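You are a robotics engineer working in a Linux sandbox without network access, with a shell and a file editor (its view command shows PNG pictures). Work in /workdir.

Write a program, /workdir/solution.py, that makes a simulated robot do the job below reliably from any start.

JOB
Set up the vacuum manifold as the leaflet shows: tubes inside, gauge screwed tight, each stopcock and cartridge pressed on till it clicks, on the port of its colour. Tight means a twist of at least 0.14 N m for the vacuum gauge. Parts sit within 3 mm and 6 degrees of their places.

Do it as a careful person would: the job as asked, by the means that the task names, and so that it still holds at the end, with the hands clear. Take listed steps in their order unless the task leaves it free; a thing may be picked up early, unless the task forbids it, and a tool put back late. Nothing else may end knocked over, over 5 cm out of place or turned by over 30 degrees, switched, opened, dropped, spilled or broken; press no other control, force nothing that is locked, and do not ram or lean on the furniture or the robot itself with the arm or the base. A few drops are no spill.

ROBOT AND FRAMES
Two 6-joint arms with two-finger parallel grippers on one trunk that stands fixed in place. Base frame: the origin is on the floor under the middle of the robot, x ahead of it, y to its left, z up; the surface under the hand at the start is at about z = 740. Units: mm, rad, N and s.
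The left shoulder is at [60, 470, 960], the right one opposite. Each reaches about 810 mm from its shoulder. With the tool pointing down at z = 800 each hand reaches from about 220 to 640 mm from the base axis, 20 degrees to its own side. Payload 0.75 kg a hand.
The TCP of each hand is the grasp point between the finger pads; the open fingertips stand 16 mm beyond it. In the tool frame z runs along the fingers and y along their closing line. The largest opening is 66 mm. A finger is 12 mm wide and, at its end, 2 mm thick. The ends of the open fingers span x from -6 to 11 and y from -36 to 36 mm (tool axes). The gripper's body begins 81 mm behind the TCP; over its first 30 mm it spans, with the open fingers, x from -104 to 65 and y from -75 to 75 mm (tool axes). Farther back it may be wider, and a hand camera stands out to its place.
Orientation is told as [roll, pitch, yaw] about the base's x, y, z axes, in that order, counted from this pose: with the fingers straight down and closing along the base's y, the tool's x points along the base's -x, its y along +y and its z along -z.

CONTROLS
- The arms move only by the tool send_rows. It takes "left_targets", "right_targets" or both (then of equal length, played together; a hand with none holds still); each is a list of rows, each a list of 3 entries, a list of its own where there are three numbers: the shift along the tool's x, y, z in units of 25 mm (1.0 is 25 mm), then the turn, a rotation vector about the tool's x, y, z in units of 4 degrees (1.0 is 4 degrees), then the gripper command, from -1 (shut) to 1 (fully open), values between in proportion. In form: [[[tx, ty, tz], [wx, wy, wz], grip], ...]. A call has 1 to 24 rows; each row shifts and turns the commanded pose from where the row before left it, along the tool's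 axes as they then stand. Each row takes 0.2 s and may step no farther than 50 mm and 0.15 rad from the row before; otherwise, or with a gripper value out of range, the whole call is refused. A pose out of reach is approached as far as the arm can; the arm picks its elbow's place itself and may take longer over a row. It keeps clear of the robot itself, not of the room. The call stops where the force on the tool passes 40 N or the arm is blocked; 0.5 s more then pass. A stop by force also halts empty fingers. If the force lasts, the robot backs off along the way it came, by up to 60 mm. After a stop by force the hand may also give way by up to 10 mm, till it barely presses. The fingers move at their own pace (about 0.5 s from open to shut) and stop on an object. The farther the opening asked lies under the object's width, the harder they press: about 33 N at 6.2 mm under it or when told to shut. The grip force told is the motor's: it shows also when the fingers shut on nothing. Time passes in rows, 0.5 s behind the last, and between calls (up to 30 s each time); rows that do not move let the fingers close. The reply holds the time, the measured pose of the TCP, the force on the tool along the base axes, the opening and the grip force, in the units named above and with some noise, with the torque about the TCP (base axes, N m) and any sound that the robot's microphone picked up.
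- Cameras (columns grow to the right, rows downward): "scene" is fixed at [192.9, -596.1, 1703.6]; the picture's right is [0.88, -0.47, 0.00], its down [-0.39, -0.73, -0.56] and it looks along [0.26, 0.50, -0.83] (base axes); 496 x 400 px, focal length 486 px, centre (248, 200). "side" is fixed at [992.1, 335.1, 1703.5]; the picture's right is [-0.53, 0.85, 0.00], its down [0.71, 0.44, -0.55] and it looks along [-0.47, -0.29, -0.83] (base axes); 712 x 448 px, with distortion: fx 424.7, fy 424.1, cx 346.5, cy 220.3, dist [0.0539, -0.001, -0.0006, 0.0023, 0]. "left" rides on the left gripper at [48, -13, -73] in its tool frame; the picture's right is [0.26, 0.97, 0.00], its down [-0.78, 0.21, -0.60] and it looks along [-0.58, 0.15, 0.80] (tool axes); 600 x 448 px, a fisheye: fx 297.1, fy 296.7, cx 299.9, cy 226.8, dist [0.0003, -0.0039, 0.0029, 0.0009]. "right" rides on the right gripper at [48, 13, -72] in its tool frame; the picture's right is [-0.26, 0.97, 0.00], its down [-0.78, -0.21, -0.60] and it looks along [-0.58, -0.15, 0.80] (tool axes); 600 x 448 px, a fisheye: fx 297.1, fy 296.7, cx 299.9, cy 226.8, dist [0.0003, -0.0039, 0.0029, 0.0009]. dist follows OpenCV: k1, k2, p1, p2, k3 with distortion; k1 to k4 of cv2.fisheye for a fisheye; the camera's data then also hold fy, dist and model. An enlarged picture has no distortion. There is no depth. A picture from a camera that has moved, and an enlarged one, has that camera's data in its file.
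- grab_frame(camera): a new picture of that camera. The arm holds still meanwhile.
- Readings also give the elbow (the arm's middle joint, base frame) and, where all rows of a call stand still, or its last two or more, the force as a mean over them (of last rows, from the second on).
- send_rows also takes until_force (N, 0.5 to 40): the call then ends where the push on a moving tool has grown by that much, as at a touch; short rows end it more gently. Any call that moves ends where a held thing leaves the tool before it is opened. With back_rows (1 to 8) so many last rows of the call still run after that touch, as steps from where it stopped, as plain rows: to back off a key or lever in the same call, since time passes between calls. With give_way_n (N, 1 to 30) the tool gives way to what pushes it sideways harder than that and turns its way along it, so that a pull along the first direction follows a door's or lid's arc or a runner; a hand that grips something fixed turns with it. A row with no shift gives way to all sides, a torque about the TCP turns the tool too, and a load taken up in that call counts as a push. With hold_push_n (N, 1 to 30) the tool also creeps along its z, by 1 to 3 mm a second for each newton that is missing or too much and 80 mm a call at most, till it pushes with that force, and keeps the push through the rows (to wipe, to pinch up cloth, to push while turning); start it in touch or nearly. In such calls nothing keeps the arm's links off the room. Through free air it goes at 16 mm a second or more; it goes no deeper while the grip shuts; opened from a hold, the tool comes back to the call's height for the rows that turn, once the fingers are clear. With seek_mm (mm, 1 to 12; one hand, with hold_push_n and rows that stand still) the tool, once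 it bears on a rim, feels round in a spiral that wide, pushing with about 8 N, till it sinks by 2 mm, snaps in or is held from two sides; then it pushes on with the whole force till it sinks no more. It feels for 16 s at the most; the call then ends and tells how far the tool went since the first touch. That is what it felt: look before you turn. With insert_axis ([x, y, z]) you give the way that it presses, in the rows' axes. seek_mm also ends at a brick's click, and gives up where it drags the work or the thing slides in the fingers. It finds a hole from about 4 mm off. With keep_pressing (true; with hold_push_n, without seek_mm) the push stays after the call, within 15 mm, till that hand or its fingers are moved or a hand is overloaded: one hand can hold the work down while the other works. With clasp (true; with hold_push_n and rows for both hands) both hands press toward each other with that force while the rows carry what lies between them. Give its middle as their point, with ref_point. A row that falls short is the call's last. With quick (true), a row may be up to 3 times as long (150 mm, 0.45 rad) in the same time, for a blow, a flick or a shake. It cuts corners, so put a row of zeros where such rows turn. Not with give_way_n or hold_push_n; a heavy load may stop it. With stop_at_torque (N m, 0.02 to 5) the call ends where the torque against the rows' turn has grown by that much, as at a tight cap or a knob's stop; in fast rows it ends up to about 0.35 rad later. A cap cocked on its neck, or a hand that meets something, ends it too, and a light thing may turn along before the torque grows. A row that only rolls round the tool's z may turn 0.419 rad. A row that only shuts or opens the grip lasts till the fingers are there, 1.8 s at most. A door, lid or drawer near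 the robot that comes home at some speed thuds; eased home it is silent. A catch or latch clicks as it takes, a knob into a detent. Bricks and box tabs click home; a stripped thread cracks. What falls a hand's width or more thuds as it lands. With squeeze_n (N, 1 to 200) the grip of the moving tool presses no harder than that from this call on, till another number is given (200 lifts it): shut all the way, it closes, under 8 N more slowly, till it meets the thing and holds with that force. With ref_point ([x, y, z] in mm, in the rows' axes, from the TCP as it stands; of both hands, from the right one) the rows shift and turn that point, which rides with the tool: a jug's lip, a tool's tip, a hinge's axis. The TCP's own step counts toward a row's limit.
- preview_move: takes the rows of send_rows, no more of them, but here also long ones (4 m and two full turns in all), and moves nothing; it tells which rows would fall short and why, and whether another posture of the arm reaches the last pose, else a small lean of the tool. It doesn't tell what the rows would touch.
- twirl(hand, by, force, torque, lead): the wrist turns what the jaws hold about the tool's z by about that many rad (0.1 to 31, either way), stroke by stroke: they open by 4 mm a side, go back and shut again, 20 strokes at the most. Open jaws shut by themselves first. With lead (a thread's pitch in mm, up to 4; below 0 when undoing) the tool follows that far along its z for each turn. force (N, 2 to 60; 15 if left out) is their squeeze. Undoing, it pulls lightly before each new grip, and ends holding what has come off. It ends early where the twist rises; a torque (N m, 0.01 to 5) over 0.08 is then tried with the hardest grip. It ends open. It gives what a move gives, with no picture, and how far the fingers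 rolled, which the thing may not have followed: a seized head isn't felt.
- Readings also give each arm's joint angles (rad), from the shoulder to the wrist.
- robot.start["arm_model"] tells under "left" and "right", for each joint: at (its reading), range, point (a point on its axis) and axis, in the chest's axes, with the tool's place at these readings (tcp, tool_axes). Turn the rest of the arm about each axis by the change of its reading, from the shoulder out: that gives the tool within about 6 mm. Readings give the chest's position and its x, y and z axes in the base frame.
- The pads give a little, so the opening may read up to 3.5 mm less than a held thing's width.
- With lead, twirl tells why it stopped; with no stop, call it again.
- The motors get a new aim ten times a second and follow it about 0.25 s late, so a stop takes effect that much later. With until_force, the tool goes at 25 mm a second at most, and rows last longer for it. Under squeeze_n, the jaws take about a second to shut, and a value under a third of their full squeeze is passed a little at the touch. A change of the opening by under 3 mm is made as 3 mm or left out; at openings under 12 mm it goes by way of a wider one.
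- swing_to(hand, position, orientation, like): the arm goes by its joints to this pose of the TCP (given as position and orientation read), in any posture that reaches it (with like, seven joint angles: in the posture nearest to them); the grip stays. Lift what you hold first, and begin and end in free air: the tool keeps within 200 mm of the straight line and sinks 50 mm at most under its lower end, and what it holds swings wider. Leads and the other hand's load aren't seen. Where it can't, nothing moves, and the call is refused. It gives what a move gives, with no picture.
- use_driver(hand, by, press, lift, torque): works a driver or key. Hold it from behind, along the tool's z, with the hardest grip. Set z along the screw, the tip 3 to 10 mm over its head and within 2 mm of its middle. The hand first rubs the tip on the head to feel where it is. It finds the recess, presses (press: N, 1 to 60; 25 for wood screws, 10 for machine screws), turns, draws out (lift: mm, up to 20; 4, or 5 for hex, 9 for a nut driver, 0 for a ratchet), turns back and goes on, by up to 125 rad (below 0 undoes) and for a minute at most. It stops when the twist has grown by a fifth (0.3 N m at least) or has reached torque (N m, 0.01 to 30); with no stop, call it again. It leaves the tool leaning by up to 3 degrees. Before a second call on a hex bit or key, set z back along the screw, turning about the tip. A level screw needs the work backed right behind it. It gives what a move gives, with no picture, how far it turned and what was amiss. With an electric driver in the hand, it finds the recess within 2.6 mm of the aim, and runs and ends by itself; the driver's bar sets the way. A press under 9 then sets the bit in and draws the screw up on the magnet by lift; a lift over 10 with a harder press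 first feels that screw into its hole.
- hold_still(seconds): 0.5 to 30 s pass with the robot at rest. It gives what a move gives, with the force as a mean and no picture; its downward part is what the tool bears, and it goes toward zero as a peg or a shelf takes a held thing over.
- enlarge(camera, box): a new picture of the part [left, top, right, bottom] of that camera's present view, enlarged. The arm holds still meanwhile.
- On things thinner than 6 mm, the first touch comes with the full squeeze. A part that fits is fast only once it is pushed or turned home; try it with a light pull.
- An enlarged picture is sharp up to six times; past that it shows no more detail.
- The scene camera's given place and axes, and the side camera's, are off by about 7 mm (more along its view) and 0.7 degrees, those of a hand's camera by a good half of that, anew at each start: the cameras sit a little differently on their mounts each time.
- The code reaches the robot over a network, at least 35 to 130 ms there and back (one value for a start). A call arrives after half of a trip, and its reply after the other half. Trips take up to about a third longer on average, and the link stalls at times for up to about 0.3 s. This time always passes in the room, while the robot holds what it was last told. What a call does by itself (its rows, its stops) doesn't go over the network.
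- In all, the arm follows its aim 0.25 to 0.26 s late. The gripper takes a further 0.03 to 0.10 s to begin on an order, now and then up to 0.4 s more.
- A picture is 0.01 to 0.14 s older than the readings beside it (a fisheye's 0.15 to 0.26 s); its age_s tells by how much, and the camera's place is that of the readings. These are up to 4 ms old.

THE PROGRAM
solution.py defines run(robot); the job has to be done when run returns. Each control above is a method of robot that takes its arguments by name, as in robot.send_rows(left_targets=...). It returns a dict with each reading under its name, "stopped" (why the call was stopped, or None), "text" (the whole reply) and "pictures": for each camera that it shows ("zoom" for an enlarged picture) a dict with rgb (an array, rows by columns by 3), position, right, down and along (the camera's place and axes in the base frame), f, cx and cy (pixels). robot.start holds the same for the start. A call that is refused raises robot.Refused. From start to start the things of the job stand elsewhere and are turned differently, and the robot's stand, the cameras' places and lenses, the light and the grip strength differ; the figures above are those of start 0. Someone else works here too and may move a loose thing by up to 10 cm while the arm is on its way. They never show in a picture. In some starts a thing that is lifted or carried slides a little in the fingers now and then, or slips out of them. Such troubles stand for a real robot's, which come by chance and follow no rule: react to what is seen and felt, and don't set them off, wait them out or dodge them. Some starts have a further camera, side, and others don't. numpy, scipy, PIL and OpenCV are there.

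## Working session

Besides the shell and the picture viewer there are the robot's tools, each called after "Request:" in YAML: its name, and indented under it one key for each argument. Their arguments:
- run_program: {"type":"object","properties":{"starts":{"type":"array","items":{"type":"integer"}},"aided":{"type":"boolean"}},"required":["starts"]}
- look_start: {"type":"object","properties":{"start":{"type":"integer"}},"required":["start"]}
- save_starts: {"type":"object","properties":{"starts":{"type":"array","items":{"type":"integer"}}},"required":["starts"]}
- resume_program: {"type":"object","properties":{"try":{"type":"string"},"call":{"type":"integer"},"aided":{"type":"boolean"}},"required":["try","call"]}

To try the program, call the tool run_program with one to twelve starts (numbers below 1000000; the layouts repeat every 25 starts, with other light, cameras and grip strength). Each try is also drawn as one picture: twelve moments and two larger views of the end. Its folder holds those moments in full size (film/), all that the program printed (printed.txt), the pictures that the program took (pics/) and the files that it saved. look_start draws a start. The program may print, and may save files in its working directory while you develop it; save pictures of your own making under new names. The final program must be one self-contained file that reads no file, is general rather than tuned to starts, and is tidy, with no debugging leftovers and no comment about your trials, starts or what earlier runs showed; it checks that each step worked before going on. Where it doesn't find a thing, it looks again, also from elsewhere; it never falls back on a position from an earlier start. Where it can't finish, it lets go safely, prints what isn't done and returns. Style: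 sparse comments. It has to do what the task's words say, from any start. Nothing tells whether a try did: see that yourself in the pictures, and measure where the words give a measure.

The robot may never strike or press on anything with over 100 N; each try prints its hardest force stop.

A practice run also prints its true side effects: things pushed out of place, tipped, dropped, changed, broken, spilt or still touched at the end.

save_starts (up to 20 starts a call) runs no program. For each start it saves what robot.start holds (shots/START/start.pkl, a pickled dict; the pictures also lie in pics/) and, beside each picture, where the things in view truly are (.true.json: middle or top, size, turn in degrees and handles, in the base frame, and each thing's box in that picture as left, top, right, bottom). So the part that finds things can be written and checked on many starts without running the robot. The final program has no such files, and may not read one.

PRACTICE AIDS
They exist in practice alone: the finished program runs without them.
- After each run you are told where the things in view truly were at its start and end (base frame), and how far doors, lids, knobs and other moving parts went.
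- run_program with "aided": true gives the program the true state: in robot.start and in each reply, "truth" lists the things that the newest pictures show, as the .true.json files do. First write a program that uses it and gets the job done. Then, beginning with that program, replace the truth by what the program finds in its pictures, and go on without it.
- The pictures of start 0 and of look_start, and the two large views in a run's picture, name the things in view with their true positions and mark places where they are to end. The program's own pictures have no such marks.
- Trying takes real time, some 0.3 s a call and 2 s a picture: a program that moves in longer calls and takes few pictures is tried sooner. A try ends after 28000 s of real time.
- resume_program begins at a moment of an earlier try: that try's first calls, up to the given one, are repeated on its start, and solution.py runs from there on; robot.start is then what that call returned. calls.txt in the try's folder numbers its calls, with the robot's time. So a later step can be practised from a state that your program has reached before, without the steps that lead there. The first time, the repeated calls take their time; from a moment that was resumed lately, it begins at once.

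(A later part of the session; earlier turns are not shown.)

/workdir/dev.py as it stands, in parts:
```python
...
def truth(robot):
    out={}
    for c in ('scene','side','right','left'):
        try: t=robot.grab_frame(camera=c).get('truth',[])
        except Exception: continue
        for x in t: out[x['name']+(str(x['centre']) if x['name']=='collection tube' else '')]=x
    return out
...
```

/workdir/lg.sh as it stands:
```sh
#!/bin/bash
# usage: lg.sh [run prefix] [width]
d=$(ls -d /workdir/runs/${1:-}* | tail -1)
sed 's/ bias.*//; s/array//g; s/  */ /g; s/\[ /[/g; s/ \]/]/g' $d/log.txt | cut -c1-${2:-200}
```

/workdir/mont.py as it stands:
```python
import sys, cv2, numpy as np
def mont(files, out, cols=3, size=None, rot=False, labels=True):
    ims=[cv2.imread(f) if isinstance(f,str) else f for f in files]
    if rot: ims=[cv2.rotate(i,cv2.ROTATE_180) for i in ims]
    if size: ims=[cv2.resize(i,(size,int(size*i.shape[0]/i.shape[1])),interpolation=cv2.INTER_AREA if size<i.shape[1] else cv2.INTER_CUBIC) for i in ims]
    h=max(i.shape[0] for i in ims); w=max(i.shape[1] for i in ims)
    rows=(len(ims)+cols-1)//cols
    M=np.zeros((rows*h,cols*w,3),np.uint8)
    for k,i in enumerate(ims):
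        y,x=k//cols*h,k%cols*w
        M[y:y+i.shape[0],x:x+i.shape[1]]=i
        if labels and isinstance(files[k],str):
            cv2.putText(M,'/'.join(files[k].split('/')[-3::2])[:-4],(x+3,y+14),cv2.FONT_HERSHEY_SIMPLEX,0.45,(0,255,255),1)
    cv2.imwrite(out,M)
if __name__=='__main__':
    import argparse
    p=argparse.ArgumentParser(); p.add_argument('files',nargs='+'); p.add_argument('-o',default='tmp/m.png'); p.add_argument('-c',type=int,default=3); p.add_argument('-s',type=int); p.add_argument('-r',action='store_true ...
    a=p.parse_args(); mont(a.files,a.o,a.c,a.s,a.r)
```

```bash
cd /workdir; for s in 3 6 5; do echo "#### $s"; ./lg.sh 025_start$s 190 | sed -n '/===== put_carrier/,/===== put_tube/p' | grep -v "slide\|travel" | head -32; done
```

```text
#### 3
[54] ===== put_carrier
[57] measure left tube carrier (([399. , 359.4, 739.9]), -108.9, 'lean 0.3') sc 0.91 sh 0.66 n 371 d [-0. -2. 1.4] [0.4 -0.6 -0.1] 0.1s
[60] measure left tube carrier (([398.7, 359.5, 739.4]), -108.9, 'lean 0.2') sc 0.93 sh 0.51 n 289 d [0.2 -0.5 0.3] [0.3 -0.1 -0.1] 0.1s
[61] jaws [('left', 0.0, 16.9, 32.2, ([416.5, 355. , 829.8]))]
[63] inspect tube carrier True sc 0.87 sh 0.42 n 205 pinch [-0.5 -0.2 13.1] tip d [-0.5 0.1 -0.2] rot [-0.2 -0.1 -0.2] lean 0.2 gap 16.9 0.0s
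[67] inspect tube carrier True sc 0.80 sh 0.42 n 210 pinch [-0.4 0.2 13.2] tip d [0.1 0. 0.] rot [0.3 -0.1 0.1] lean 0.4 gap 16.9 0.2s
[68] measure right tank (([351.4, 21. , 740.3]), -70.6, 'lean 0.8') sc 0.98 sh 0.56 n 347 d [-0.1 0.8 -0.2] [0.8 -0.5 -0.2] 0.1s
[68] watch held sc 0.69 n 398 (([1.3, 3.5, 120.5, -0.4, -0.2, -0.3]), 'vs tank', ([-1.2, -2.7, 3.2, 0. , 0. , -0.1]))
[70] measure right tank (([351. , 21.1, 739.7]), -70.6, 'lean 0.6') sc 0.99 sh 0.56 n 346 d [-0.2 0.3 -0.5] [0.6 -0.5 -0.2] 0.1s
[70] watch held sc 0.69 n 396 (([1.2, 0.6, 119.4, -0.2, -0.1, 0.1]), 'vs tank', ([-1.6, -2.8, 3.2, 0. , 0. , 0.1]))
[74] inspect tube carrier True sc 0.69 sh 0.42 n 137 pinch [0.9 -0.5 6.8] tip d [2.9 0.5 -6.3] rot [-0.8 1.2 0.2] lean 1.1 gap 17.1 0.2s
[74] dip_in False [-5.3 2.9 2.7 0.9 0.7 0.1]
[75] lower to 117.0 push 0 got [-1.1 -0.5 118.5] [-0. 0.2 -0.1] F [-8.2 11. -6.9] gap 17.1
[78] inspect tube carrier True sc 0.67 sh 0.41 n 156 pinch [-0.3 -0.6 12.4] tip d [-0.2 -1.1 5.2] rot [0.8 0.6 0.6] lean 1.1 gap 17.1 0.2s
[79] measure right tank (([351.2, 21.2, 740.3]), -70.7, 'lean 0.7') sc 0.97 sh 0.54 n 327 d [-0.1 0.7 0.5] [0.7 -0.4 -0.2] 0.1s
[79] watch held sc 0.69 n 403 (([2.1, -2.7, 114.2, -0.9, 0.7, -0.3]), 'vs tank', ([-2.4, 0.6, 3.4, 0. , 0. , -0.7]))
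[81] measure right tank (([350.7, 21.2, 739.7]), -70.7, 'lean 0.4') sc 0.91 sh 0.61 n 344 d [-0.3 0.4 -0.1] [0.5 -0.3 -0.1] 0.1s
[81] watch held sc 0.69 n 396 (([0.3, -0.6, 118.6, -0. , -0.2, -0.1]), 'vs tank', ([-2.3, 0.9, 3.2, 0. , 0. , -0.6]))
[84] inspect tube carrier True sc 0.83 sh 0.42 n 218 pinch [-0.1 0. 12.9] tip d [-6.5 0.7 1.] rot [-0.1 -5. 0.] lean 5.2 gap 16.9 0.0s
[84] dip_in False [8.4 0.7 -12.3 0. -5.2 -0.2]
[85] lower to 117.0 push 0 got [-0.9 0.2 117.] [0. 0. 0.1] F [-4.8 7.8 -6.8] gap 16.9
[88] inspect tube carrier True sc 0.83 sh 0.43 n 221 pinch [-0. 0.3 13.6] tip d [-0.3 0.1 0.7] rot [0.1 -0.3 0.] lean 0.3 gap 16.9 0.0s
[89] measure right tank (([350.3, 20.7, 740.4]), -70.7, 'lean 0.5') sc 0.95 sh 0.56 n 333 d [0. -0.1 0.7] [0.5 -0.2 -0.1] 0.1s
[89] watch held sc 0.68 n 387 (([0.3, 4.1, 119.1, -0.1, -0.3, -0.2]), 'vs tank', ([0.3, -2.9, 2.9, 0. , 0. , 0.1]))
[91] measure right tank (([350.3, 20.6, 740.]), -70.7, 'lean 0.4') sc 0.98 sh 0.55 n 339 d [0.1 0.1 0.2] [0.4 -0.2 -0.1] 0.1s
[91] watch held sc 0.67 n 393 (([1.3, -0.1, 116.4, -0.2, 0.1, -0.1]), 'vs tank', ([-1.3, -2.2, 2.5, 0. , 0. , 0.]))
[94] inspect tube carrier True sc 0.87 sh 0.44 n 227 pinch [-0.3 0.5 12.9] tip d [-6.6 -0.4 -0.9] rot [0.4 -4.9 0.9] lean 5.0 gap 16.9 0.2s
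[94] dip_in False [7.6 -0.3 -11.2 -0.4 -5. -0.7]
[95] lower to 117.0 push 0 got [0.4 -0.7 119.3] [0.1 -0.2 0.] F [-3.3 4.9 -4.2] gap 16.9
[98] inspect tube carrier True sc 0.86 sh 0.45 n 230 pinch [-0.2 -0.1 13.4] tip d [-0.4 0.1 0.6] rot [-0.5 -0.4 -0.] lean 0.7 gap 16.9 0.0s
[99] measure right tank (([350.3, 20.6, 739.8]), -70.8, 'lean 0.3') sc 0.91 sh 0.55 n 315 d [0.2 0.2 0.] [0.3 -0.2 -0.1] 0.1s
[99] watch held sc 0.55 n 285 (([1.2, -1. , 123.3, 0.6, -0.4, -0.]), 'vs tank', ([0., 0., 0., 0., 0., 0.]))
#### 6
[58] ===== put_carrier
[61] measure left tube carrier (([499. , 375.4, 739.]), -92.1, 'lean 0.2') sc 0.90 sh 0.75 n 390 d [2.8 -0.9 -0.4] [-1. 0.1 -0.3] 0.1s
[64] measure left tube carrier (([499. , 375.2, 739.1]), -92.1, 'lean 0.1') sc 0.88 sh 0.57 n 301 d [0.3 0.2 -0.2] [-0.2 0.1 -0.1] 0.1s
[65] jaws [('left', 0.0, 16.9, 32.6, ([517.1, 374.6, 826.2]))]
[67] inspect tube carrier True sc 0.85 sh 0.48 n 253 pinch [-0.2 0.2 9.7] tip d [-0.1 0.3 -0.4] rot [-0.1 0. -0.1] lean 0.1 gap 16.9 0.0s
[71] inspect tube carrier True sc 0.86 sh 0.48 n 252 pinch [-0.3 0.3 10.1] tip d [-0.2 0. 0.4] rot [0.1 -0.1 0.] lean 0.6 gap 16.9 0.0s
[72] measure right tank (([304.9, 5.2, 741.6]), -90.4, 'lean 0.3') sc 0.98 sh 0.60 n 354 d [1.2 0.9 1.4] [0.1 0.4 0.1] 0.1s
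[72] watch held sc 0.59 n 290 (([-0.8, 0.1, 124.1, -0.1, -0.6, 0.1]), 'vs tank', ([0., 0., 0., 0., 0., 0.]))
[76] measure right tank (([304.4, 4.9, 741.1]), -90.4, 'lean 0.2') sc 0.99 sh 0.59 n 355 d [0.5 -0.5 0.2] [0. 0.3 0.1] 0.1s
[76] watch held sc 0.60 n 303 (([-0.7, 0.4, 118.3, -0. , -0. , 0.1]), 'vs tank', ([0., 0., 0., 0., 0., 0.]))
[79] inspect tube carrier True sc 0.84 sh 0.47 n 239 pinch [-0.2 0.4 10.2] tip d [6. -0.4 -0.2] rot [0.3 4.7 -1.] lean 4.3 gap 16.9 0.2s
[79] dip_in False [-4.5 0.6 -10.5 -0.2 4.3 0.8]
[80] lower to 117.0 push 0 got [0.7 0.9 117.] [0.1 0.1 -0.1] F [1. -1.2 -2.] gap 16.9
[83] inspect tube carrier True sc 0.85 sh 0.47 n 242 pinch [-0.3 0.4 10.] tip d [0. 0.1 -0.2] rot [0. 0. 0.1] lean 0.1 gap 16.9 0.0s
[84] measure right tank (([305. , 4.7, 741.2]), -90.5, 'lean 0.2') sc 0.99 sh 0.60 n 366 d [0.5 0.4 0.2] [0.1 0.2 -0.] 0.1s
[84] watch held sc 0.61 n 312 (([-2.7, 1. , 126.1, -0.1, -0. , 0.2]), 'vs tank', ([3.7, -0.7, -0.5, 0. , 0. , -0.4]))
[91] measure right tank (([305.3, 4.9, 741.5]), -90.4, 'lean 0.2') sc 0.99 sh 0.56 n 344 d [-0. 0.6 0.5] [0.1 0.2 0.] 0.1s
[91] watch held sc 0.64 n 330 (([-1.1, -0. , 117.5, -0.1, 0.1, 0.1]), 'vs tank', ([3.9, -0.3, -0.7, 0. , 0. , -0.5]))
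[94] inspect tube carrier True sc 0.81 sh 0.47 n 233 pinch [-0.4 0.4 9.8] tip d [0. 0.1 -0.2] rot [-0.1 0.1 -0.] lean 0.3 gap 16.9 0.2s
[94] dip_in True [1. 1. -13.9 0.2 -0.1 0.2]
[95] lower to 10 push 0 got [3.1 0.5 12.8] [0.1 -0.4 -0.2] F [0.6 -0.4 -2.1] gap 16.9
[96] lower to -3 push 1.5 got [2.7 0.7 -0.3] [-0.1 -0.4 -0.2] F [1.8 -3.8 3.] gap 16.9
[97] jaws [('left', 0.0, 16.9, 33.1, ([322.8, -0. , 834.9]))]
[98] jaws [('left', 30, 30.0, 0.0, ([322.7, -0.3, 835.3]))]
[102] measure left tube carrier (([305.2, -1.3, 747.3]), -90.9, 'lean 0.2') sc 0.87 sh 0.79 n 413 d [2.6 0.8 -0.9] [-0.1 -0.2 0.] 0.1s
[103] checkpoint put_carrier
[103] ===== put_tube:0
#### 5
[54] ===== put_carrier
[57] measure left tube carrier (([434. , 338.5, 740.]), -67.9, 'lean 0.1') sc 0.89 sh 0.66 n 350 d [-0.3 -2.5 1.3] [0.1 -0.5 0.1] 0.4s
[60] measure left tube carrier (([434. , 338.3, 739.8]), -68.0, 'lean 0.1') sc 0.84 sh 0.55 n 245 d [0.2 -0.3 0.5] [0.1 -0.1 -0.1] 0.1s
[61] jaws [('left', 0.0, 17.0, 33.2, ([450.7, 346.1, 829.1]))]
[63] inspect tube carrier True sc 0.88 sh 0.45 n 211 pinch [0.2 0.2 12.] tip d [-0.1 -0.1 -0.3] rot [0.2 -0.1 -0.1] lean 0.2 gap 17.0 0.0s
[67] inspect tube carrier True sc 0.80 sh 0.45 n 183 pinch [0.4 0.5 11.7] tip d [0.2 -0.2 -0.4] rot [0.3 0. -0.1] lean 0.5 gap 17.0 0.2s
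[68] measure right tank (([317.2, 10.4, 741.1]), -89.9, 'lean 0.3') sc 0.99 sh 0.59 n 362 d [-0.5 -2.9 1.1] [0.2 0.2 0.1] 0.1s
[68] watch held sc 0.92 n 449 (([0.6, -0. , 124.7, -0.1, -0.5, -0.3]), 'vs tank', ([-0.2, -0.8, 1.9, 0. , 0. , 0.]))
[75] measure right tank (([317.3, 9.9, 741.3]), -89.9, 'lean 0.2') sc 0.98 sh 0.58 n 346 d [0.3 -0.3 0.6] [0.2 0.2 0.] 0.1s
[75] watch held sc 0.90 n 430 (([-2.2, 0.9, 115.8, -0. , 0.1, -0.2]), 'vs tank', ([0.8, -2.1, 1.9, 0. , 0. , -0.1]))
[80] inspect tube carrier True sc 0.89 sh 0.45 n 218 pinch [0.3 0.4 11.8] tip d [-0.1 0.1 0.1] rot [-0.2 -0. 0.] lean 0.1 gap 17.0 0.0s
[80] dip_in True [0.8 -0.1 -14.5 -0.1 -0. -0.3]
[81] lower to 10 push 0 got [1.6 0.2 14.6] [0.2 -0.3 -0.2] F [-6.4 10.3 -3.4] gap 17.0
[82] lower to -3 push 1.5 got [0.2 -0.6 -2.7] [-0. -0. -0.] F [5.1 -7.5 1.] gap 17.0
[83] jaws [('left', 0.0, 17.0, 33.1, ([332.3, 9.7, 836.8]))]
[84] jaws [('left', 30, 30.0, 0.1, ([331.4, 9.9, 837.1]))]
[88] measure left tube carrier (([314.6, 8.9, 747.7]), -90.0, 'lean 0.3') sc 0.91 sh 0.91 n 507 d [0.4 -0.9 -0.4] [-0.4 0.1 -0.] 0.1s
[89] checkpoint put_carrier
[89] ===== put_tube:0
```

```bash
cd /workdir; python3 mont.py runs/025_start3/ov/081_watch.jpg runs/025_start6/ov/091_watch.jpg runs/025_start5/ov/075_watch.jpg runs/025_start6/ov/076_watch.jpg -o tmp/a.png -c 2 -s 900
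```

```text
(no output)
```

View /workdir/tmp/a.png

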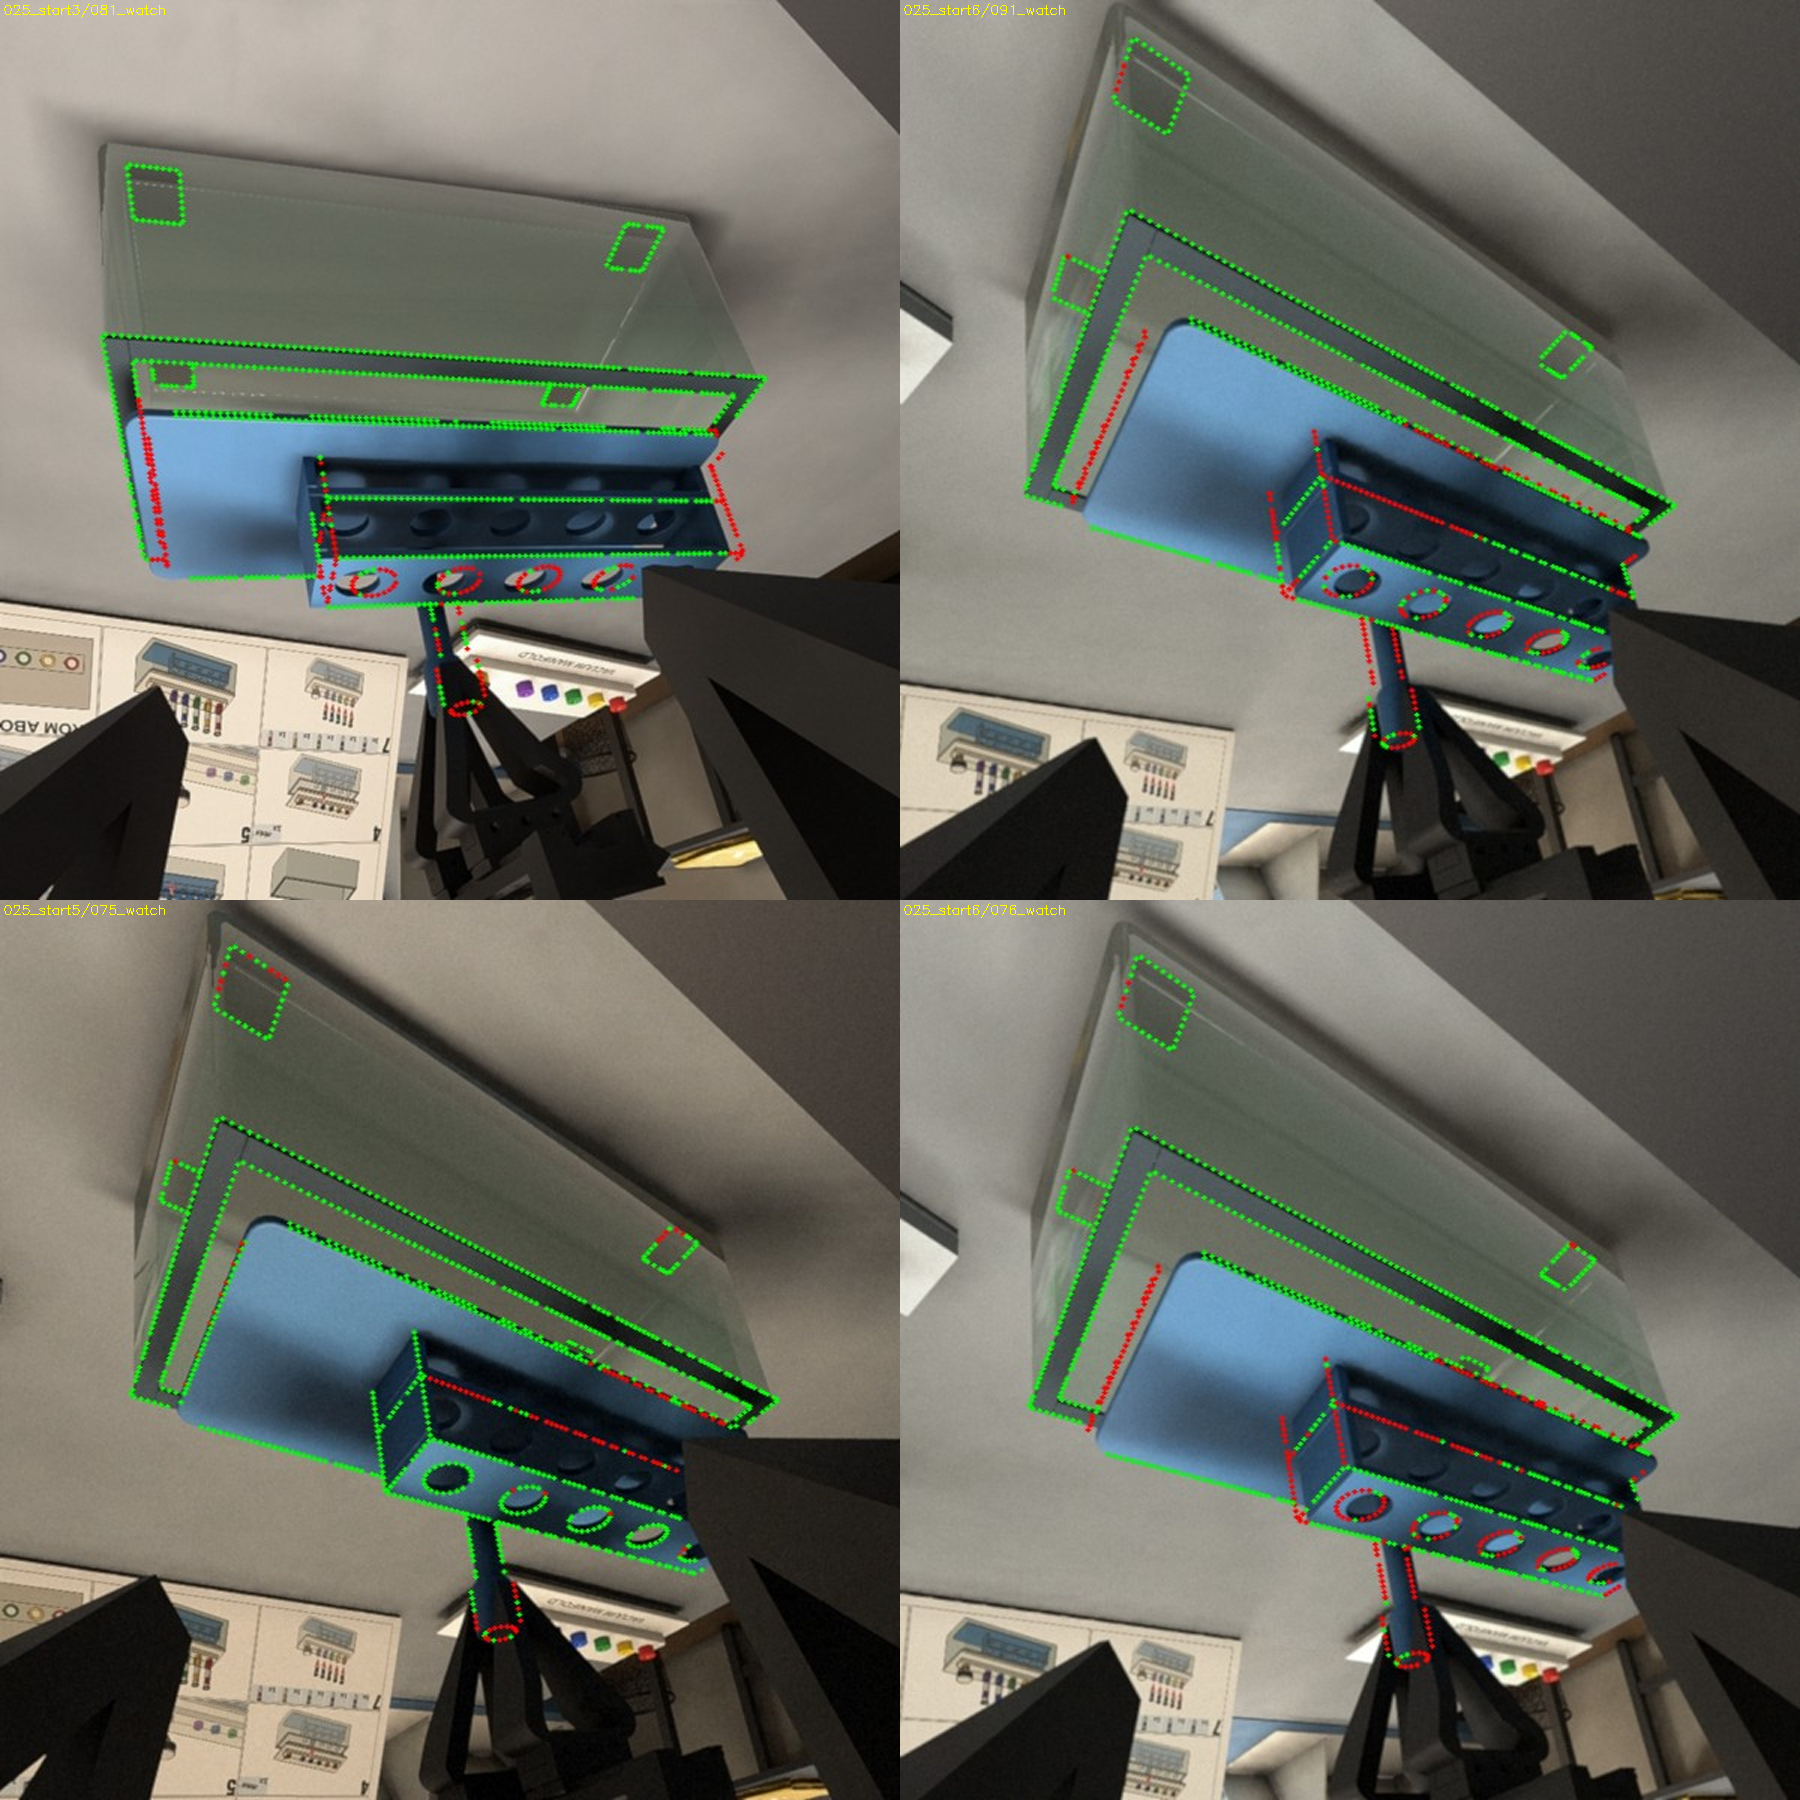

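```bash
cd /workdir; cat > tmp/tr.py <<'E'
import sys,json,numpy as np
run,a,b,*names=sys.argv[1:]
for l in open(f'/workdir/runs/{run}/truth.txt'):
    n,t=json.loads(l)
    if int(a)<=n<=int(b): print(n,' | '.join(f"{x['name']} {x['centre']} y{x['yaw']} t{x['tilt']}" for x in t if any(k in x['name'] for k in names)))
E
python3 tmp/tr.py 025_start3 1 95 tank carrier; ./lg.sh 025_start3 170 | grep "tank\|calib" | head -30
```

```text
5 manifold tank [525.0, 33.0, 793.0] y-71.0 t0 | tube carrier [401.0, 353.0, 786.0] y-109.0 t0
7 manifold tank [525.0, 33.0, 793.0] y-71.0 t0 | tube carrier [401.0, 353.0, 786.0] y-109.0 t0
9 manifold tank [525.0, 33.0, 793.0] y-71.0 t0 | tube carrier [401.0, 353.0, 786.0] y-109.0 t0
11 manifold tank [525.0, 33.0, 793.0] y-71.0 t0 | tube carrier [401.0, 353.0, 786.0] y-109.0 t0
13 manifold tank [525.0, 33.0, 793.0] y-71.0 t0 | tube carrier [401.0, 353.0, 786.0] y-109.0 t0
15 manifold tank [525.0, 33.0, 793.0] y-71.0 t0 | tube carrier [401.0, 353.0, 786.0] y-109.0 t0
17 manifold tank [525.0, 33.0, 793.0] y-71.0 t0 | tube carrier [401.0, 353.0, 786.0] y-109.0 t0
20 manifold tank [525.0, 33.0, 793.0] y-71.0 t0 | tube carrier [401.0, 353.0, 786.0] y-109.0 t0
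22 manifold tank [525.0, 33.0, 793.0] y-71.0 t0 | tube carrier [401.0, 353.0, 786.0] y-109.0 t0
24 manifold tank [525.0, 33.0, 793.0] y-71.0 t0 | tube carrier [401.0, 353.0, 786.0] y-109.0 t0
26 manifold tank [525.0, 33.0, 793.0] y-71.0 t0 | tube carrier [401.0, 353.0, 786.0] y-109.0 t0
28 manifold tank [525.0, 33.0, 793.0] y-71.0 t0 | tube carrier [401.0, 353.0, 786.0] y-109.0 t0
30 manifold tank [525.0, 33.0, 793.0] y-71.0 t0 | tube carrier [401.0, 353.0, 786.0] y-109.0 t0
32 manifold tank [525.0, 33.0, 793.0] y-71.0 t0 | tube carrier [401.0, 353.0, 786.0] y-109.0 t0
35 manifold tank [525.0, 33.0, 793.0] y-71.0 t0 | tube carrier [401.0, 353.0, 786.0] y-109.0 t0
38 manifold tank [525.0, 33.0, 793.0] y-71.0 t0 | tube carrier [401.0, 353.0, 786.0] y-109.0 t0
42 manifold tank [525.0, 33.0, 793.0] y-71.0 t0 | tube carrier [401.0, 353.0, 786.0] y-109.0 t0
45 manifold tank [525.0, 33.0, 793.0] y-71.0 t0 | tube carrier [401.0, 353.0, 786.0] y-109.0 t0
54 manifold tank [346.0, 24.0, 793.0] y-71.0 t0 | tube carrier [401.0, 353.0, 786.0] y-109.0 t0
57 manifold tank [346.0, 24.0, 793.0] y-71.0 t0 | tube carrier [401.0, 353.0, 786.0] y-109.0 t0
60 manifold tank [346.0, 24.0, 793.0] y-71.0 t0 | tube carrier [401.0, 353.0, 786.0] y-109.0 t0
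63 manifold tank [346.0, 24.0, 793.0] y-71.0 t0 | tube carrier [400.0, 352.0, 827.0] y-109.0 t0
67 manifold tank [346.0, 24.0, 793.0] y-71.0 t0 | tube carrier [350.0, 16.0, 910.0] y-71.0 t0
68 manifold tank [346.0, 24.0, 793.0] y-71.0 t0 | tube carrier [350.0, 16.0, 910.0] y-71.0 t0
70 manifold tank [346.0, 24.0, 793.0] y-71.0 t0 | tube carrier [347.0, 16.0, 908.0] y-71.0 t0
74 manifold tank [346.0, 24.0, 793.0] y-71.0 t0 | tube carrier [346.0, 20.0, 892.0] y-71.0 t2
78 manifold tank [346.0, 24.0, 793.0] y-71.0 t0 | tube carrier [348.0, 15.0, 903.0] y-71.0 t2
79 manifold tank [346.0, 24.0, 793.0] y-71.0 t0 | tube carrier [348.0, 15.0, 903.0] y-71.0 t2
81 manifold tank [346.0, 24.0, 793.0] y-71.0 t0 | tube carrier [348.0, 18.0, 907.0] y-71.0 t1
84 manifold tank [346.0, 24.0, 793.0] y-71.0 t0 | tube carrier [351.0, 14.0, 881.0] y-72.0 t5
88 manifold tank [346.0, 24.0, 793.0] y-71.0 t0 | tube carrier [350.0, 16.0, 909.0] y-71.0 t0
89 manifold tank [346.0, 24.0, 793.0] y-71.0 t0 | tube carrier [350.0, 16.0, 909.0] y-71.0 t0
91 manifold tank [346.0, 24.0, 793.0] y-71.0 t0 | tube carrier [346.0, 15.0, 905.0] y-71.0 t0
94 manifold tank [346.0, 24.0, 793.0] y-71.0 t0 | tube carrier [348.0, 13.0, 882.0] y-72.0 t5
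[7] hunt left tank None all 0.50/0.74 0.44/0.77 0.29/0.95 0.30/0.87 0.31/0.69 0.26/0.88 0.27/0.55 0.26/0.98 0.3s
[9] hunt left tank None all 0.36/0.80 0.32/0.74 0.23/0.82 0.32/0.73 0.32/0.73 0.24/0.55 0.29/0.98 0.21/0.68 0.4s
[11] hunt left tank (([524.6, 36.9, 738.9]), -70.7, 'lean 0.8', '0.96 0.64') all 0.96/0.64 0.34/1.00 0.45/0.79 0.35/0.95 0.52/1.00 0.30/1.00 0.75/0.64 0.52/0.63 0.4s
[17] measure left tank (([529. , 43. , 741.2]), -70.2, 'lean 0.2') sc 0.96 sh 0.81 n 467 d [-0.4 1.8 2.1] [0.3 0.2 0.5] 0.1s
[32] measure right tank (([529.2, 40.5, 739.8]), -70.4, 'lean 0.2') sc 0.83 sh 0.78 n 337 d [16.9 6. -0.9] [0.2 0.2 -1.3] 0.4s
[33] ===== draw_tank
[33] tank_place [350. 20. 740.] -70.0 0.9s
[35] measure left tank (([528.5, 41.5, 739.3]), -70.3, 'lean 0.4') sc 0.96 sh 0.42 n 233 d [-2.3 -2.4 -1.9] [-0.8 -0.2 0.4] 0.1s
[38] measure left tank (([527.3, 40.1, 742.6]), -70.2, 'lean 0.4') sc 0.81 sh 0.30 n 111 d [0.1 -1.4 3.5] [0.6 -0.1 0.1] 0.1s
[42] measure right tank (([526.6, 38.9, 740.7]), -70.9, 'lean 0.1') sc 0.73 sh 0.42 n 147 d [2.7 3.1 1.1] [0. -0.4 -1.4] 0.1s
[45] measure right tank (([530.7, 31.2, 740.]), -70.9, 'lean 0.2') sc 0.73 sh 0.38 n 139 d [9.6 1.7 -0.4] [0.1 -0.4 -0.3] 0.3s
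[54] measure left tank (([350.6, 19.6, 740.5]), -70.2, 'lean 0.0') sc 0.87 sh 0.76 n 382 d [0.5 -0.1 0.6] [0. 0. -0.1] 0.1s
[54] tank_place [340. 20. 740.] -70.0 0.8s
[54] checkpoint draw_tank
[68] measure right tank (([351.4, 21. , 740.3]), -70.6, 'lean 0.8') sc 0.98 sh 0.56 n 347 d [-0.1 0.8 -0.2] [0.8 -0.5 -0.2] 0.1s
[68] watch held sc 0.69 n 398 (([1.3, 3.5, 120.5, -0.4, -0.2, -0.3]), 'vs tank', ([-1.2, -2.7, 3.2, 0. , 0. , -0.1]))
[70] measure right tank (([351. , 21.1, 739.7]), -70.6, 'lean 0.6') sc 0.99 sh 0.56 n 346 d [-0.2 0.3 -0.5] [0.6 -0.5 -0.2] 0.1s
[70] watch held sc 0.69 n 396 (([1.2, 0.6, 119.4, -0.2, -0.1, 0.1]), 'vs tank', ([-1.6, -2.8, 3.2, 0. , 0. , 0.1]))
[79] measure right tank (([351.2, 21.2, 740.3]), -70.7, 'lean 0.7') sc 0.97 sh 0.54 n 327 d [-0.1 0.7 0.5] [0.7 -0.4 -0.2] 0.1s
[79] watch held sc 0.69 n 403 (([2.1, -2.7, 114.2, -0.9, 0.7, -0.3]), 'vs tank', ([-2.4, 0.6, 3.4, 0. , 0. , -0.7]))
[81] measure right tank (([350.7, 21.2, 739.7]), -70.7, 'lean 0.4') sc 0.91 sh 0.61 n 344 d [-0.3 0.4 -0.1] [0.5 -0.3 -0.1] 0.1s
[81] watch held sc 0.69 n 396 (([0.3, -0.6, 118.6, -0. , -0.2, -0.1]), 'vs tank', ([-2.3, 0.9, 3.2, 0. , 0. , -0.6]))
[89] measure right tank (([350.3, 20.7, 740.4]), -70.7, 'lean 0.5') sc 0.95 sh 0.56 n 333 d [0. -0.1 0.7] [0.5 -0.2 -0.1] 0.1s
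[89] watch held sc 0.68 n 387 (([0.3, 4.1, 119.1, -0.1, -0.3, -0.2]), 'vs tank', ([0.3, -2.9, 2.9, 0. , 0. , 0.1]))
[91] measure right tank (([350.3, 20.6, 740.]), -70.7, 'lean 0.4') sc 0.98 sh 0.55 n 339 d [0.1 0.1 0.2] [0.4 -0.2 -0.1] 0.1s
[91] watch held sc 0.67 n 393 (([1.3, -0.1, 116.4, -0.2, 0.1, -0.1]), 'vs tank', ([-1.3, -2.2, 2.5, 0. , 0. , 0.]))
[99] measure right tank (([350.3, 20.6, 739.8]), -70.8, 'lean 0.3') sc 0.91 sh 0.55 n 315 d [0.2 0.2 0.] [0.3 -0.2 -0.1] 0.1s
[99] watch held sc 0.55 n 285 (([1.2, -1. , 123.3, 0.6, -0.4, -0.]), 'vs tank', ([0., 0., 0., 0., 0., 0.]))
[104] measure right tank (([350.5, 20.8, 739.8]), -70.7, 'lean 0.3') sc 0.99 sh 0.55 n 341 d [-0.1 0.6 0.1] [0.3 -0.1 -0.] 0.1s
[104] watch held sc 0.69 n 389 (([1.3, 1.4, 115.2, -0. , -0. , -0.1]), 'vs tank', ([-0.9, -2.2, 2.5, 0. , 0. , 0.1]))
```

```bash
cd /workdir; for s in 1 5 6; do echo "## $s"; python3 tmp/tr.py 025_start$s 55 600 tank carrier lid | awk '{k=$0; sub(/^[0-9]+ /,"",k); if (k!=p) print; p=k}' | sed 's/manifold //g; s/\.0//g' | awk -F'|' 'NF==3' | awk '{k=$0; sub(/^[0-9]+ /,"",k); if (k!=p) print; p=k}' | tail -22; done
```

```text
## 1
57 tank [335, 23, 793] y-75 t0 | tube carrier [382, 381, 786] y-72 t0 | lid [626, 384, 763] y-88 t0
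63 tank [335, 23, 793] y-75 t0 | tube carrier [382, 382, 826] y-73 t0 | lid [626, 384, 763] y-88 t0
67 tank [335, 23, 793] y-75 t0 | tube carrier [333, 24, 912] y-75 t1 | lid [626, 384, 763] y-88 t0
71 tank [335, 23, 793] y-75 t0 | tube carrier [332, 21, 906] y-75 t0 | lid [626, 384, 763] y-88 t0
74 tank [335, 23, 793] y-75 t0 | tube carrier [333, 21, 879] y-75 t0 | lid [626, 384, 763] y-88 t0
81 tank [335, 23, 793] y-75 t0 | tube carrier [332, 22, 794] y-75 t0 | lid [626, 384, 763] y-88 t0
106 tank [335, 23, 793] y-75 t0 | tube carrier [332, 23, 794] y-75 t0 | lid [626, 384, 763] y-88 t0
131 tank [335, 23, 793] y-75 t0 | tube carrier [332, 24, 794] y-75 t0 | lid [626, 384, 763] y-88 t0
152 tank [335, 23, 793] y-75 t0 | tube carrier [332, 23, 794] y-75 t0 | lid [626, 384, 763] y-88 t0
174 tank [335, 23, 793] y-75 t0 | tube carrier [333, 23, 794] y-75 t0 | lid [626, 384, 763] y-88 t0
195 tank [335, 23, 793] y-75 t0 | tube carrier [334, 24, 794] y-74 t0 | lid [626, 384, 763] y-88 t0
202 tank [335, 23, 793] y-75 t0 | tube carrier [334, 24, 794] y-74 t0 | lid [629, 383, 805] y-88 t0
207 tank [335, 23, 793] y-75 t0 | tube carrier [334, 24, 794] y-74 t0 | lid [333, 20, 892] y-75 t1
215 tank [335, 23, 793] y-75 t0 | tube carrier [334, 24, 794] y-74 t0 | lid [334, 23, 880] y-75 t0
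222 tank [335, 23, 793] y-75 t0 | tube carrier [334, 24, 794] y-74 t0 | lid [336, 23, 855] y-75 t0
254 tank [335, 23, 793] y-75 t0 | tube carrier [334, 24, 794] y-74 t0 | lid [336, 23, 855] y-75 t1
285 tank [335, 23, 793] y-75 t0 | tube carrier [334, 24, 794] y-74 t0 | lid [335, 23, 855] y-75 t0
317 tank [335, 23, 793] y-75 t0 | tube carrier [334, 24, 794] y-74 t0 | lid [334, 23, 855] y-75 t0
371 tank [335, 23, 793] y-75 t0 | tube carrier [334, 24, 794] y-74 t0 | lid [334, 22, 855] y-75 t0
474 tank [335, 23, 793] y-75 t0 | tube carrier [334, 24, 794] y-74 t0 | lid [334, 23, 855] y-75 t0
## 5
57 tank [318, 11, 793] y-89 t0 | tube carrier [430, 339, 786] y-67 t0 | lid [627, 363, 763] y-91 t0
63 tank [318, 11, 793] y-89 t0 | tube carrier [430, 339, 827] y-67 t0 | lid [627, 363, 763] y-91 t0
67 tank [318, 11, 793] y-89 t0 | tube carrier [317, 11, 913] y-89 t1 | lid [627, 363, 763] y-91 t0
75 tank [318, 11, 793] y-89 t0 | tube carrier [316, 13, 904] y-89 t0 | lid [627, 363, 763] y-91 t0
80 tank [318, 11, 793] y-89 t0 | tube carrier [315, 10, 879] y-89 t0 | lid [627, 363, 763] y-91 t0
88 tank [318, 11, 793] y-89 t0 | tube carrier [315, 10, 794] y-89 t0 | lid [627, 363, 763] y-91 t0
139 tank [318, 11, 793] y-89 t0 | tube carrier [315, 11, 794] y-89 t0 | lid [627, 363, 763] y-91 t0
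162 tank [318, 11, 793] y-89 t0 | tube carrier [315, 12, 794] y-89 t0 | lid [627, 363, 763] y-91 t0
206 tank [318, 11, 793] y-89 t0 | tube carrier [315, 11, 794] y-89 t0 | lid [627, 363, 763] y-91 t0
212 tank [318, 11, 793] y-89 t0 | tube carrier [315, 11, 794] y-89 t0 | lid [627, 363, 804] y-91 t0
217 tank [318, 11, 793] y-89 t0 | tube carrier [315, 11, 794] y-89 t0 | lid [319, 9, 893] y-89 t1
224 tank [318, 11, 793] y-89 t0 | tube carrier [315, 11, 794] y-89 t0 | lid [318, 12, 880] y-89 t0
227 tank [318, 11, 793] y-89 t0 | tube carrier [315, 11, 794] y-89 t0 | lid [318, 11, 855] y-89 t0
260 tank [318, 11, 793] y-89 t0 | tube carrier [315, 11, 794] y-89 t0 | lid [317, 11, 855] y-89 t0
291 tank [318, 11, 793] y-89 t0 | tube carrier [315, 11, 794] y-89 t0 | lid [318, 11, 855] y-90 t0
320 tank [318, 11, 793] y-89 t0 | tube carrier [315, 11, 794] y-89 t0 | lid [317, 11, 855] y-89 t0
345 tank [318, 11, 793] y-89 t0 | tube carrier [315, 11, 794] y-89 t0 | lid [317, 10, 855] y-89 t0
393 tank [318, 11, 793] y-89 t0 | tube carrier [315, 11, 794] y-89 t0 | lid [317, 11, 855] y-89 t0
493 tank [318, 11, 793] y-89 t0 | tube carrier [315, 11, 794] y-89 t0 | lid [317, 12, 855] y-89 t0
## 6
79 tank [302, 3, 793] y-90 t0 | tube carrier [303, 12, 882] y-89 t5 | lid [626, 377, 763] y-92 t0
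83 tank [302, 3, 793] y-90 t0 | tube carrier [302, 10, 913] y-90 t0 | lid [626, 377, 763] y-92 t0
91 tank [302, 3, 793] y-90 t0 | tube carrier [302, 8, 904] y-91 t1 | lid [626, 377, 763] y-92 t0
94 tank [302, 3, 793] y-90 t0 | tube carrier [303, 6, 878] y-91 t1 | lid [626, 377, 763] y-92 t0
102 tank [302, 3, 793] y-90 t0 | tube carrier [302, 5, 794] y-91 t0 | lid [626, 377, 763] y-92 t0
130 tank [302, 3, 793] y-90 t0 | tube carrier [303, 6, 794] y-91 t0 | lid [626, 377, 763] y-92 t0
153 tank [302, 3, 793] y-90 t0 | tube carrier [304, 6, 794] y-90 t0 | lid [626, 377, 763] y-92 t0
175 tank [302, 3, 793] y-90 t0 | tube carrier [305, 6, 794] y-90 t0 | lid [626, 377, 763] y-92 t0
227 tank [302, 3, 793] y-90 t0 | tube carrier [305, 6, 794] y-90 t0 | lid [626, 377, 805] y-92 t0
231 tank [302, 3, 793] y-90 t0 | tube carrier [305, 6, 794] y-90 t0 | lid [303, 8, 893] y-90 t0
232 tank [302, 3, 793] y-90 t0 | tube carrier [305, 6, 794] y-90 t0 | lid [303, 8, 892] y-90 t0
238 tank [302, 3, 793] y-90 t0 | tube carrier [305, 6, 794] y-90 t0 | lid [304, 6, 878] y-90 t0
241 tank [302, 3, 793] y-90 t0 | tube carrier [305, 6, 794] y-90 t0 | lid [303, 4, 860] y-90 t3
245 tank [302, 3, 793] y-90 t0 | tube carrier [305, 6, 794] y-90 t0 | lid [301, 10, 887] y-90 t0
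248 tank [302, 3, 793] y-90 t0 | tube carrier [305, 6, 794] y-90 t0 | lid [302, 4, 881] y-90 t0
251 tank [302, 3, 793] y-90 t0 | tube carrier [305, 6, 794] y-90 t0 | lid [303, 3, 855] y-90 t0
258 tank [302, 3, 793] y-90 t0 | tube carrier [305, 6, 794] y-90 t0 | lid [303, 4, 855] y-90 t0
284 tank [302, 3, 793] y-90 t0 | tube carrier [305, 6, 794] y-90 t0 | lid [303, 3, 855] y-90 t0
315 tank [302, 3, 793] y-90 t0 | tube carrier [305, 6, 794] y-90 t0 | lid [302, 3, 855] y-91 t0
365 tank [302, 3, 793] y-90 t0 | tube carrier [305, 6, 794] y-90 t0 | lid [301, 2, 855] y-90 t0
388 tank [302, 3, 793] y-90 t0 | tube carrier [305, 6, 794] y-90 t0 | lid [301, 3, 855] y-90 t0
467 tank [302, 3, 793] y-90 t0 | tube carrier [305, 6, 794] y-90 t0 | lid [301, 2, 855] y-90 t0
```

```bash
cd /workdir; for s in 1 5 6; do echo "## $s"; ./lg.sh 025_start$s 150 | sed -n '/===== put_lid/,$p' | grep "dip_in\|watch\|lower\|press\|FAIL\|False\|match\|>>" | grep -v "lower to 5.0\|snap\|lower to 0 push" | cut -c1-130 | head -30; done
```

```text
## 1
[208] watch held sc 0.85 n 329 (([3.7, -2.9, 130.2, 0.1, -1. , -0.7]), 'vs tank', ([-0.8, 1.5, -1.1, 0. , 0. , 0.1]))
[215] watch held sc 0.83 n 333 (([0.6, -1.3, 118.4, -0.2, -0.2, -0.1]), 'vs tank', ([-1.2, 1.6, -1.1, 0. , 0. , 0.2]))
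[222] dip_in True [1.2 -0.3 -12.2 -0.2 -0.2 -0.2]
[223] lower to -3 push 1.5 got [1.2 -0.3 0.6] [-0.1 -0.3 -0.2] F [7.4 -11. 4.6] gap 29.6
[250] lower to -5.6 push 1.5 got [0.7 0. -4.5] [0.1 -0. -0.1] F [-4.6 -5.9 -1.2] gap 38.7
[285] match [('stopcock', 2), ('stopcock', 4), ('stopcock', 0), ('stopcock', 1), ('stopcock', 3)] [2.4 49.2 122.7 -132.9 -87.] [1.
[311] press True h -0.3 [-4.6 -11.7 -2.6]
[339] press True h -0.6 [3.3 6.8 1.9]
[365] press True h -0.4 [-3.9 -4.4 -3.3]
[374] measure right stopcock rack FAIL sc 0.91 sh 0.58 n 159 d [-0.5 -0.6 0.5] [-0.1 0.1 0.2] 0.1s
[390] press True h -0.3 [3. 4.1 0.4]
[416] press True h -0.3 [1.1 1.6 1.9]
[421] match [('cartridge', 3), ('cartridge', 0), ('cartridge', 4), ('cartridge', 2), ('cartridge', 1)] [2.4 49.2 122.7 -132.9 -87.
[443] press True h -0.2 [1.1 2.3 0.8]
[468] press True h -0.7 [-3.8 -9.9 -5.]
[495] press True h -0.7 [0.3 0.5 0.3]
[518] press True h -0.5 [1. 1.7 -1.2]
[542] press True h 0.0 [2.6 1.9 -0.6]
## 5
[218] watch held sc 0.89 n 322 (([2.6, 1. , 130.3, 0.2, -0.8, 0.4]), 'vs tank', ([-0.8, 1.3, -0.9, 0. , 0. , -0.1]))
[224] watch held sc 0.90 n 324 (([0.1, 0.9, 118.6, -0.2, -0.1, -0.2]), 'vs tank', ([-0.8, 0. , -1.7, 0. , 0. , -0.]))
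[227] dip_in True [0.9 1.6 -11.9 0.1 -0. -0.]
[228] lower to -3 push 1.5 got [0.9 1.7 1.1] [0.2 -0.2 0.] F [7. -9.9 4.2] gap 29.7
[256] lower to -5.6 push 1.5 got [0.2 0.3 -4.4] [0.1 0.2 0.1] F [0. -0.3 3.1] gap 38.1
[293] match [('stopcock', 2), ('stopcock', 4), ('stopcock', 0), ('stopcock', 1), ('stopcock', 3)] [2.7 50.8 124.7 -133.5 -87.7] [1
[314] press True h 0.2 [-2. -4.8 -1.4]
[339] press True h 1.0 [-1.4 -2.5 -1.7]
[363] press True h 0.4 [4.8 9. 2.8]
[387] press True h 0.7 [-2. -1.5 -0.5]
[411] press True h -0.1 [1.4 2.3 -1.]
[418] match [('cartridge', 3), ('cartridge', 0), ('cartridge', 4), ('cartridge', 2), ('cartridge', 1)] [2.7 50.8 124.7 -133.5 -87.
[441] press True h -0.0 [-4.2 -7.1 -4.2]
[464] press True h 0.2 [-6.2 -12.1 -5.7]
[487] press True h -0.3 [3.1 4.8 1.6]
[510] press True h -0.9 [0.7 1.2 0.7]
[531] press True h -1.0 [0.4 1.1 -0.7]
## 6
[232] watch held sc 0.72 n 265 (([-2.3, -2.2, 131.3, 0. , -0.6, -0.1]), 'vs tank', ([3.7, 3.4, -2.5, 0. , 0. , 0.1]))
[238] watch held sc 0.60 n 229 (([1.4, 0.2, 117. , -0.3, -0.1, -0.1]), 'vs tank', ([2.3, 2.7, -2.5, 0. , 0. , -0.1]))
[241] dip_in False [2.6 -1.3 -5.9 -0.3 2.3 -0.1]
[242] lower to 33.0 push 0 got [0.8 -0.3 30.5] [-0.1 -0.1 -0.2] F [4. -7.2 -4.9] gap 29.5
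[246] watch held sc 0.86 n 320 (([-6.6, -1.1, 124.7, -0.3, -0.1, -0.1]), 'vs tank', ([6.1, 0.7, -1.3, 0. , 0. , -0.1]))
[248] watch held sc 0.69 n 248 (([2.4, -2.9, 119.8, -0.1, -0.3, -0.2]), 'vs tank', ([3.3, 3.7, -2.8, 0. , 0. , 0.2]))
[251] dip_in True [2.7 -2.3 -11. -0.1 -0.2 -0.2]
[252] lower to -3 push 1.5 got [2.7 -2.1 1.7] [0.1 -0.6 -0.2] F [-0.5 -1.8 0.2] gap 29.5
[280] lower to -5.6 push 1.5 got [-0.1 1.1 -5.3] [0.3 0.1 0.1] F [-1.5 -0.5 1.3] gap 38.2
[315] match [('stopcock', 2), ('stopcock', 4), ('stopcock', 0), ('stopcock', 1), ('stopcock', 3)] [2.5 50.6 124.7 -134.3 -87.4] [3
[336] press True h 0.1 [-6.7 -10.8 -2.8]
[359] press True h -0.1 [-0.8 0.1 -0.6]
[382] press True h 0.4 [4.8 7.2 1.6]
[406] press True h 0.3 [1. 1.3 1.4]
[434] press True h -0.4 [-5. -5.2 -5.5]
[439] match [('cartridge', 3), ('cartridge', 0), ('cartridge', 4), ('cartridge', 2), ('cartridge', 1)] [2.5 50.6 124.7 -134.3 -87.
[461] press True h -0.4 [-4.4 -11.8 -5.4]
[483] press True h -1.1 [0.9 3.1 0.1]
[505] press True h 0.3 [-0.9 -2.2 -2.9]
[531] press True h -1.0 [0.5 3.8 2.6]
[555] press True h -1.1 [1.3 2.4 1.2]
```

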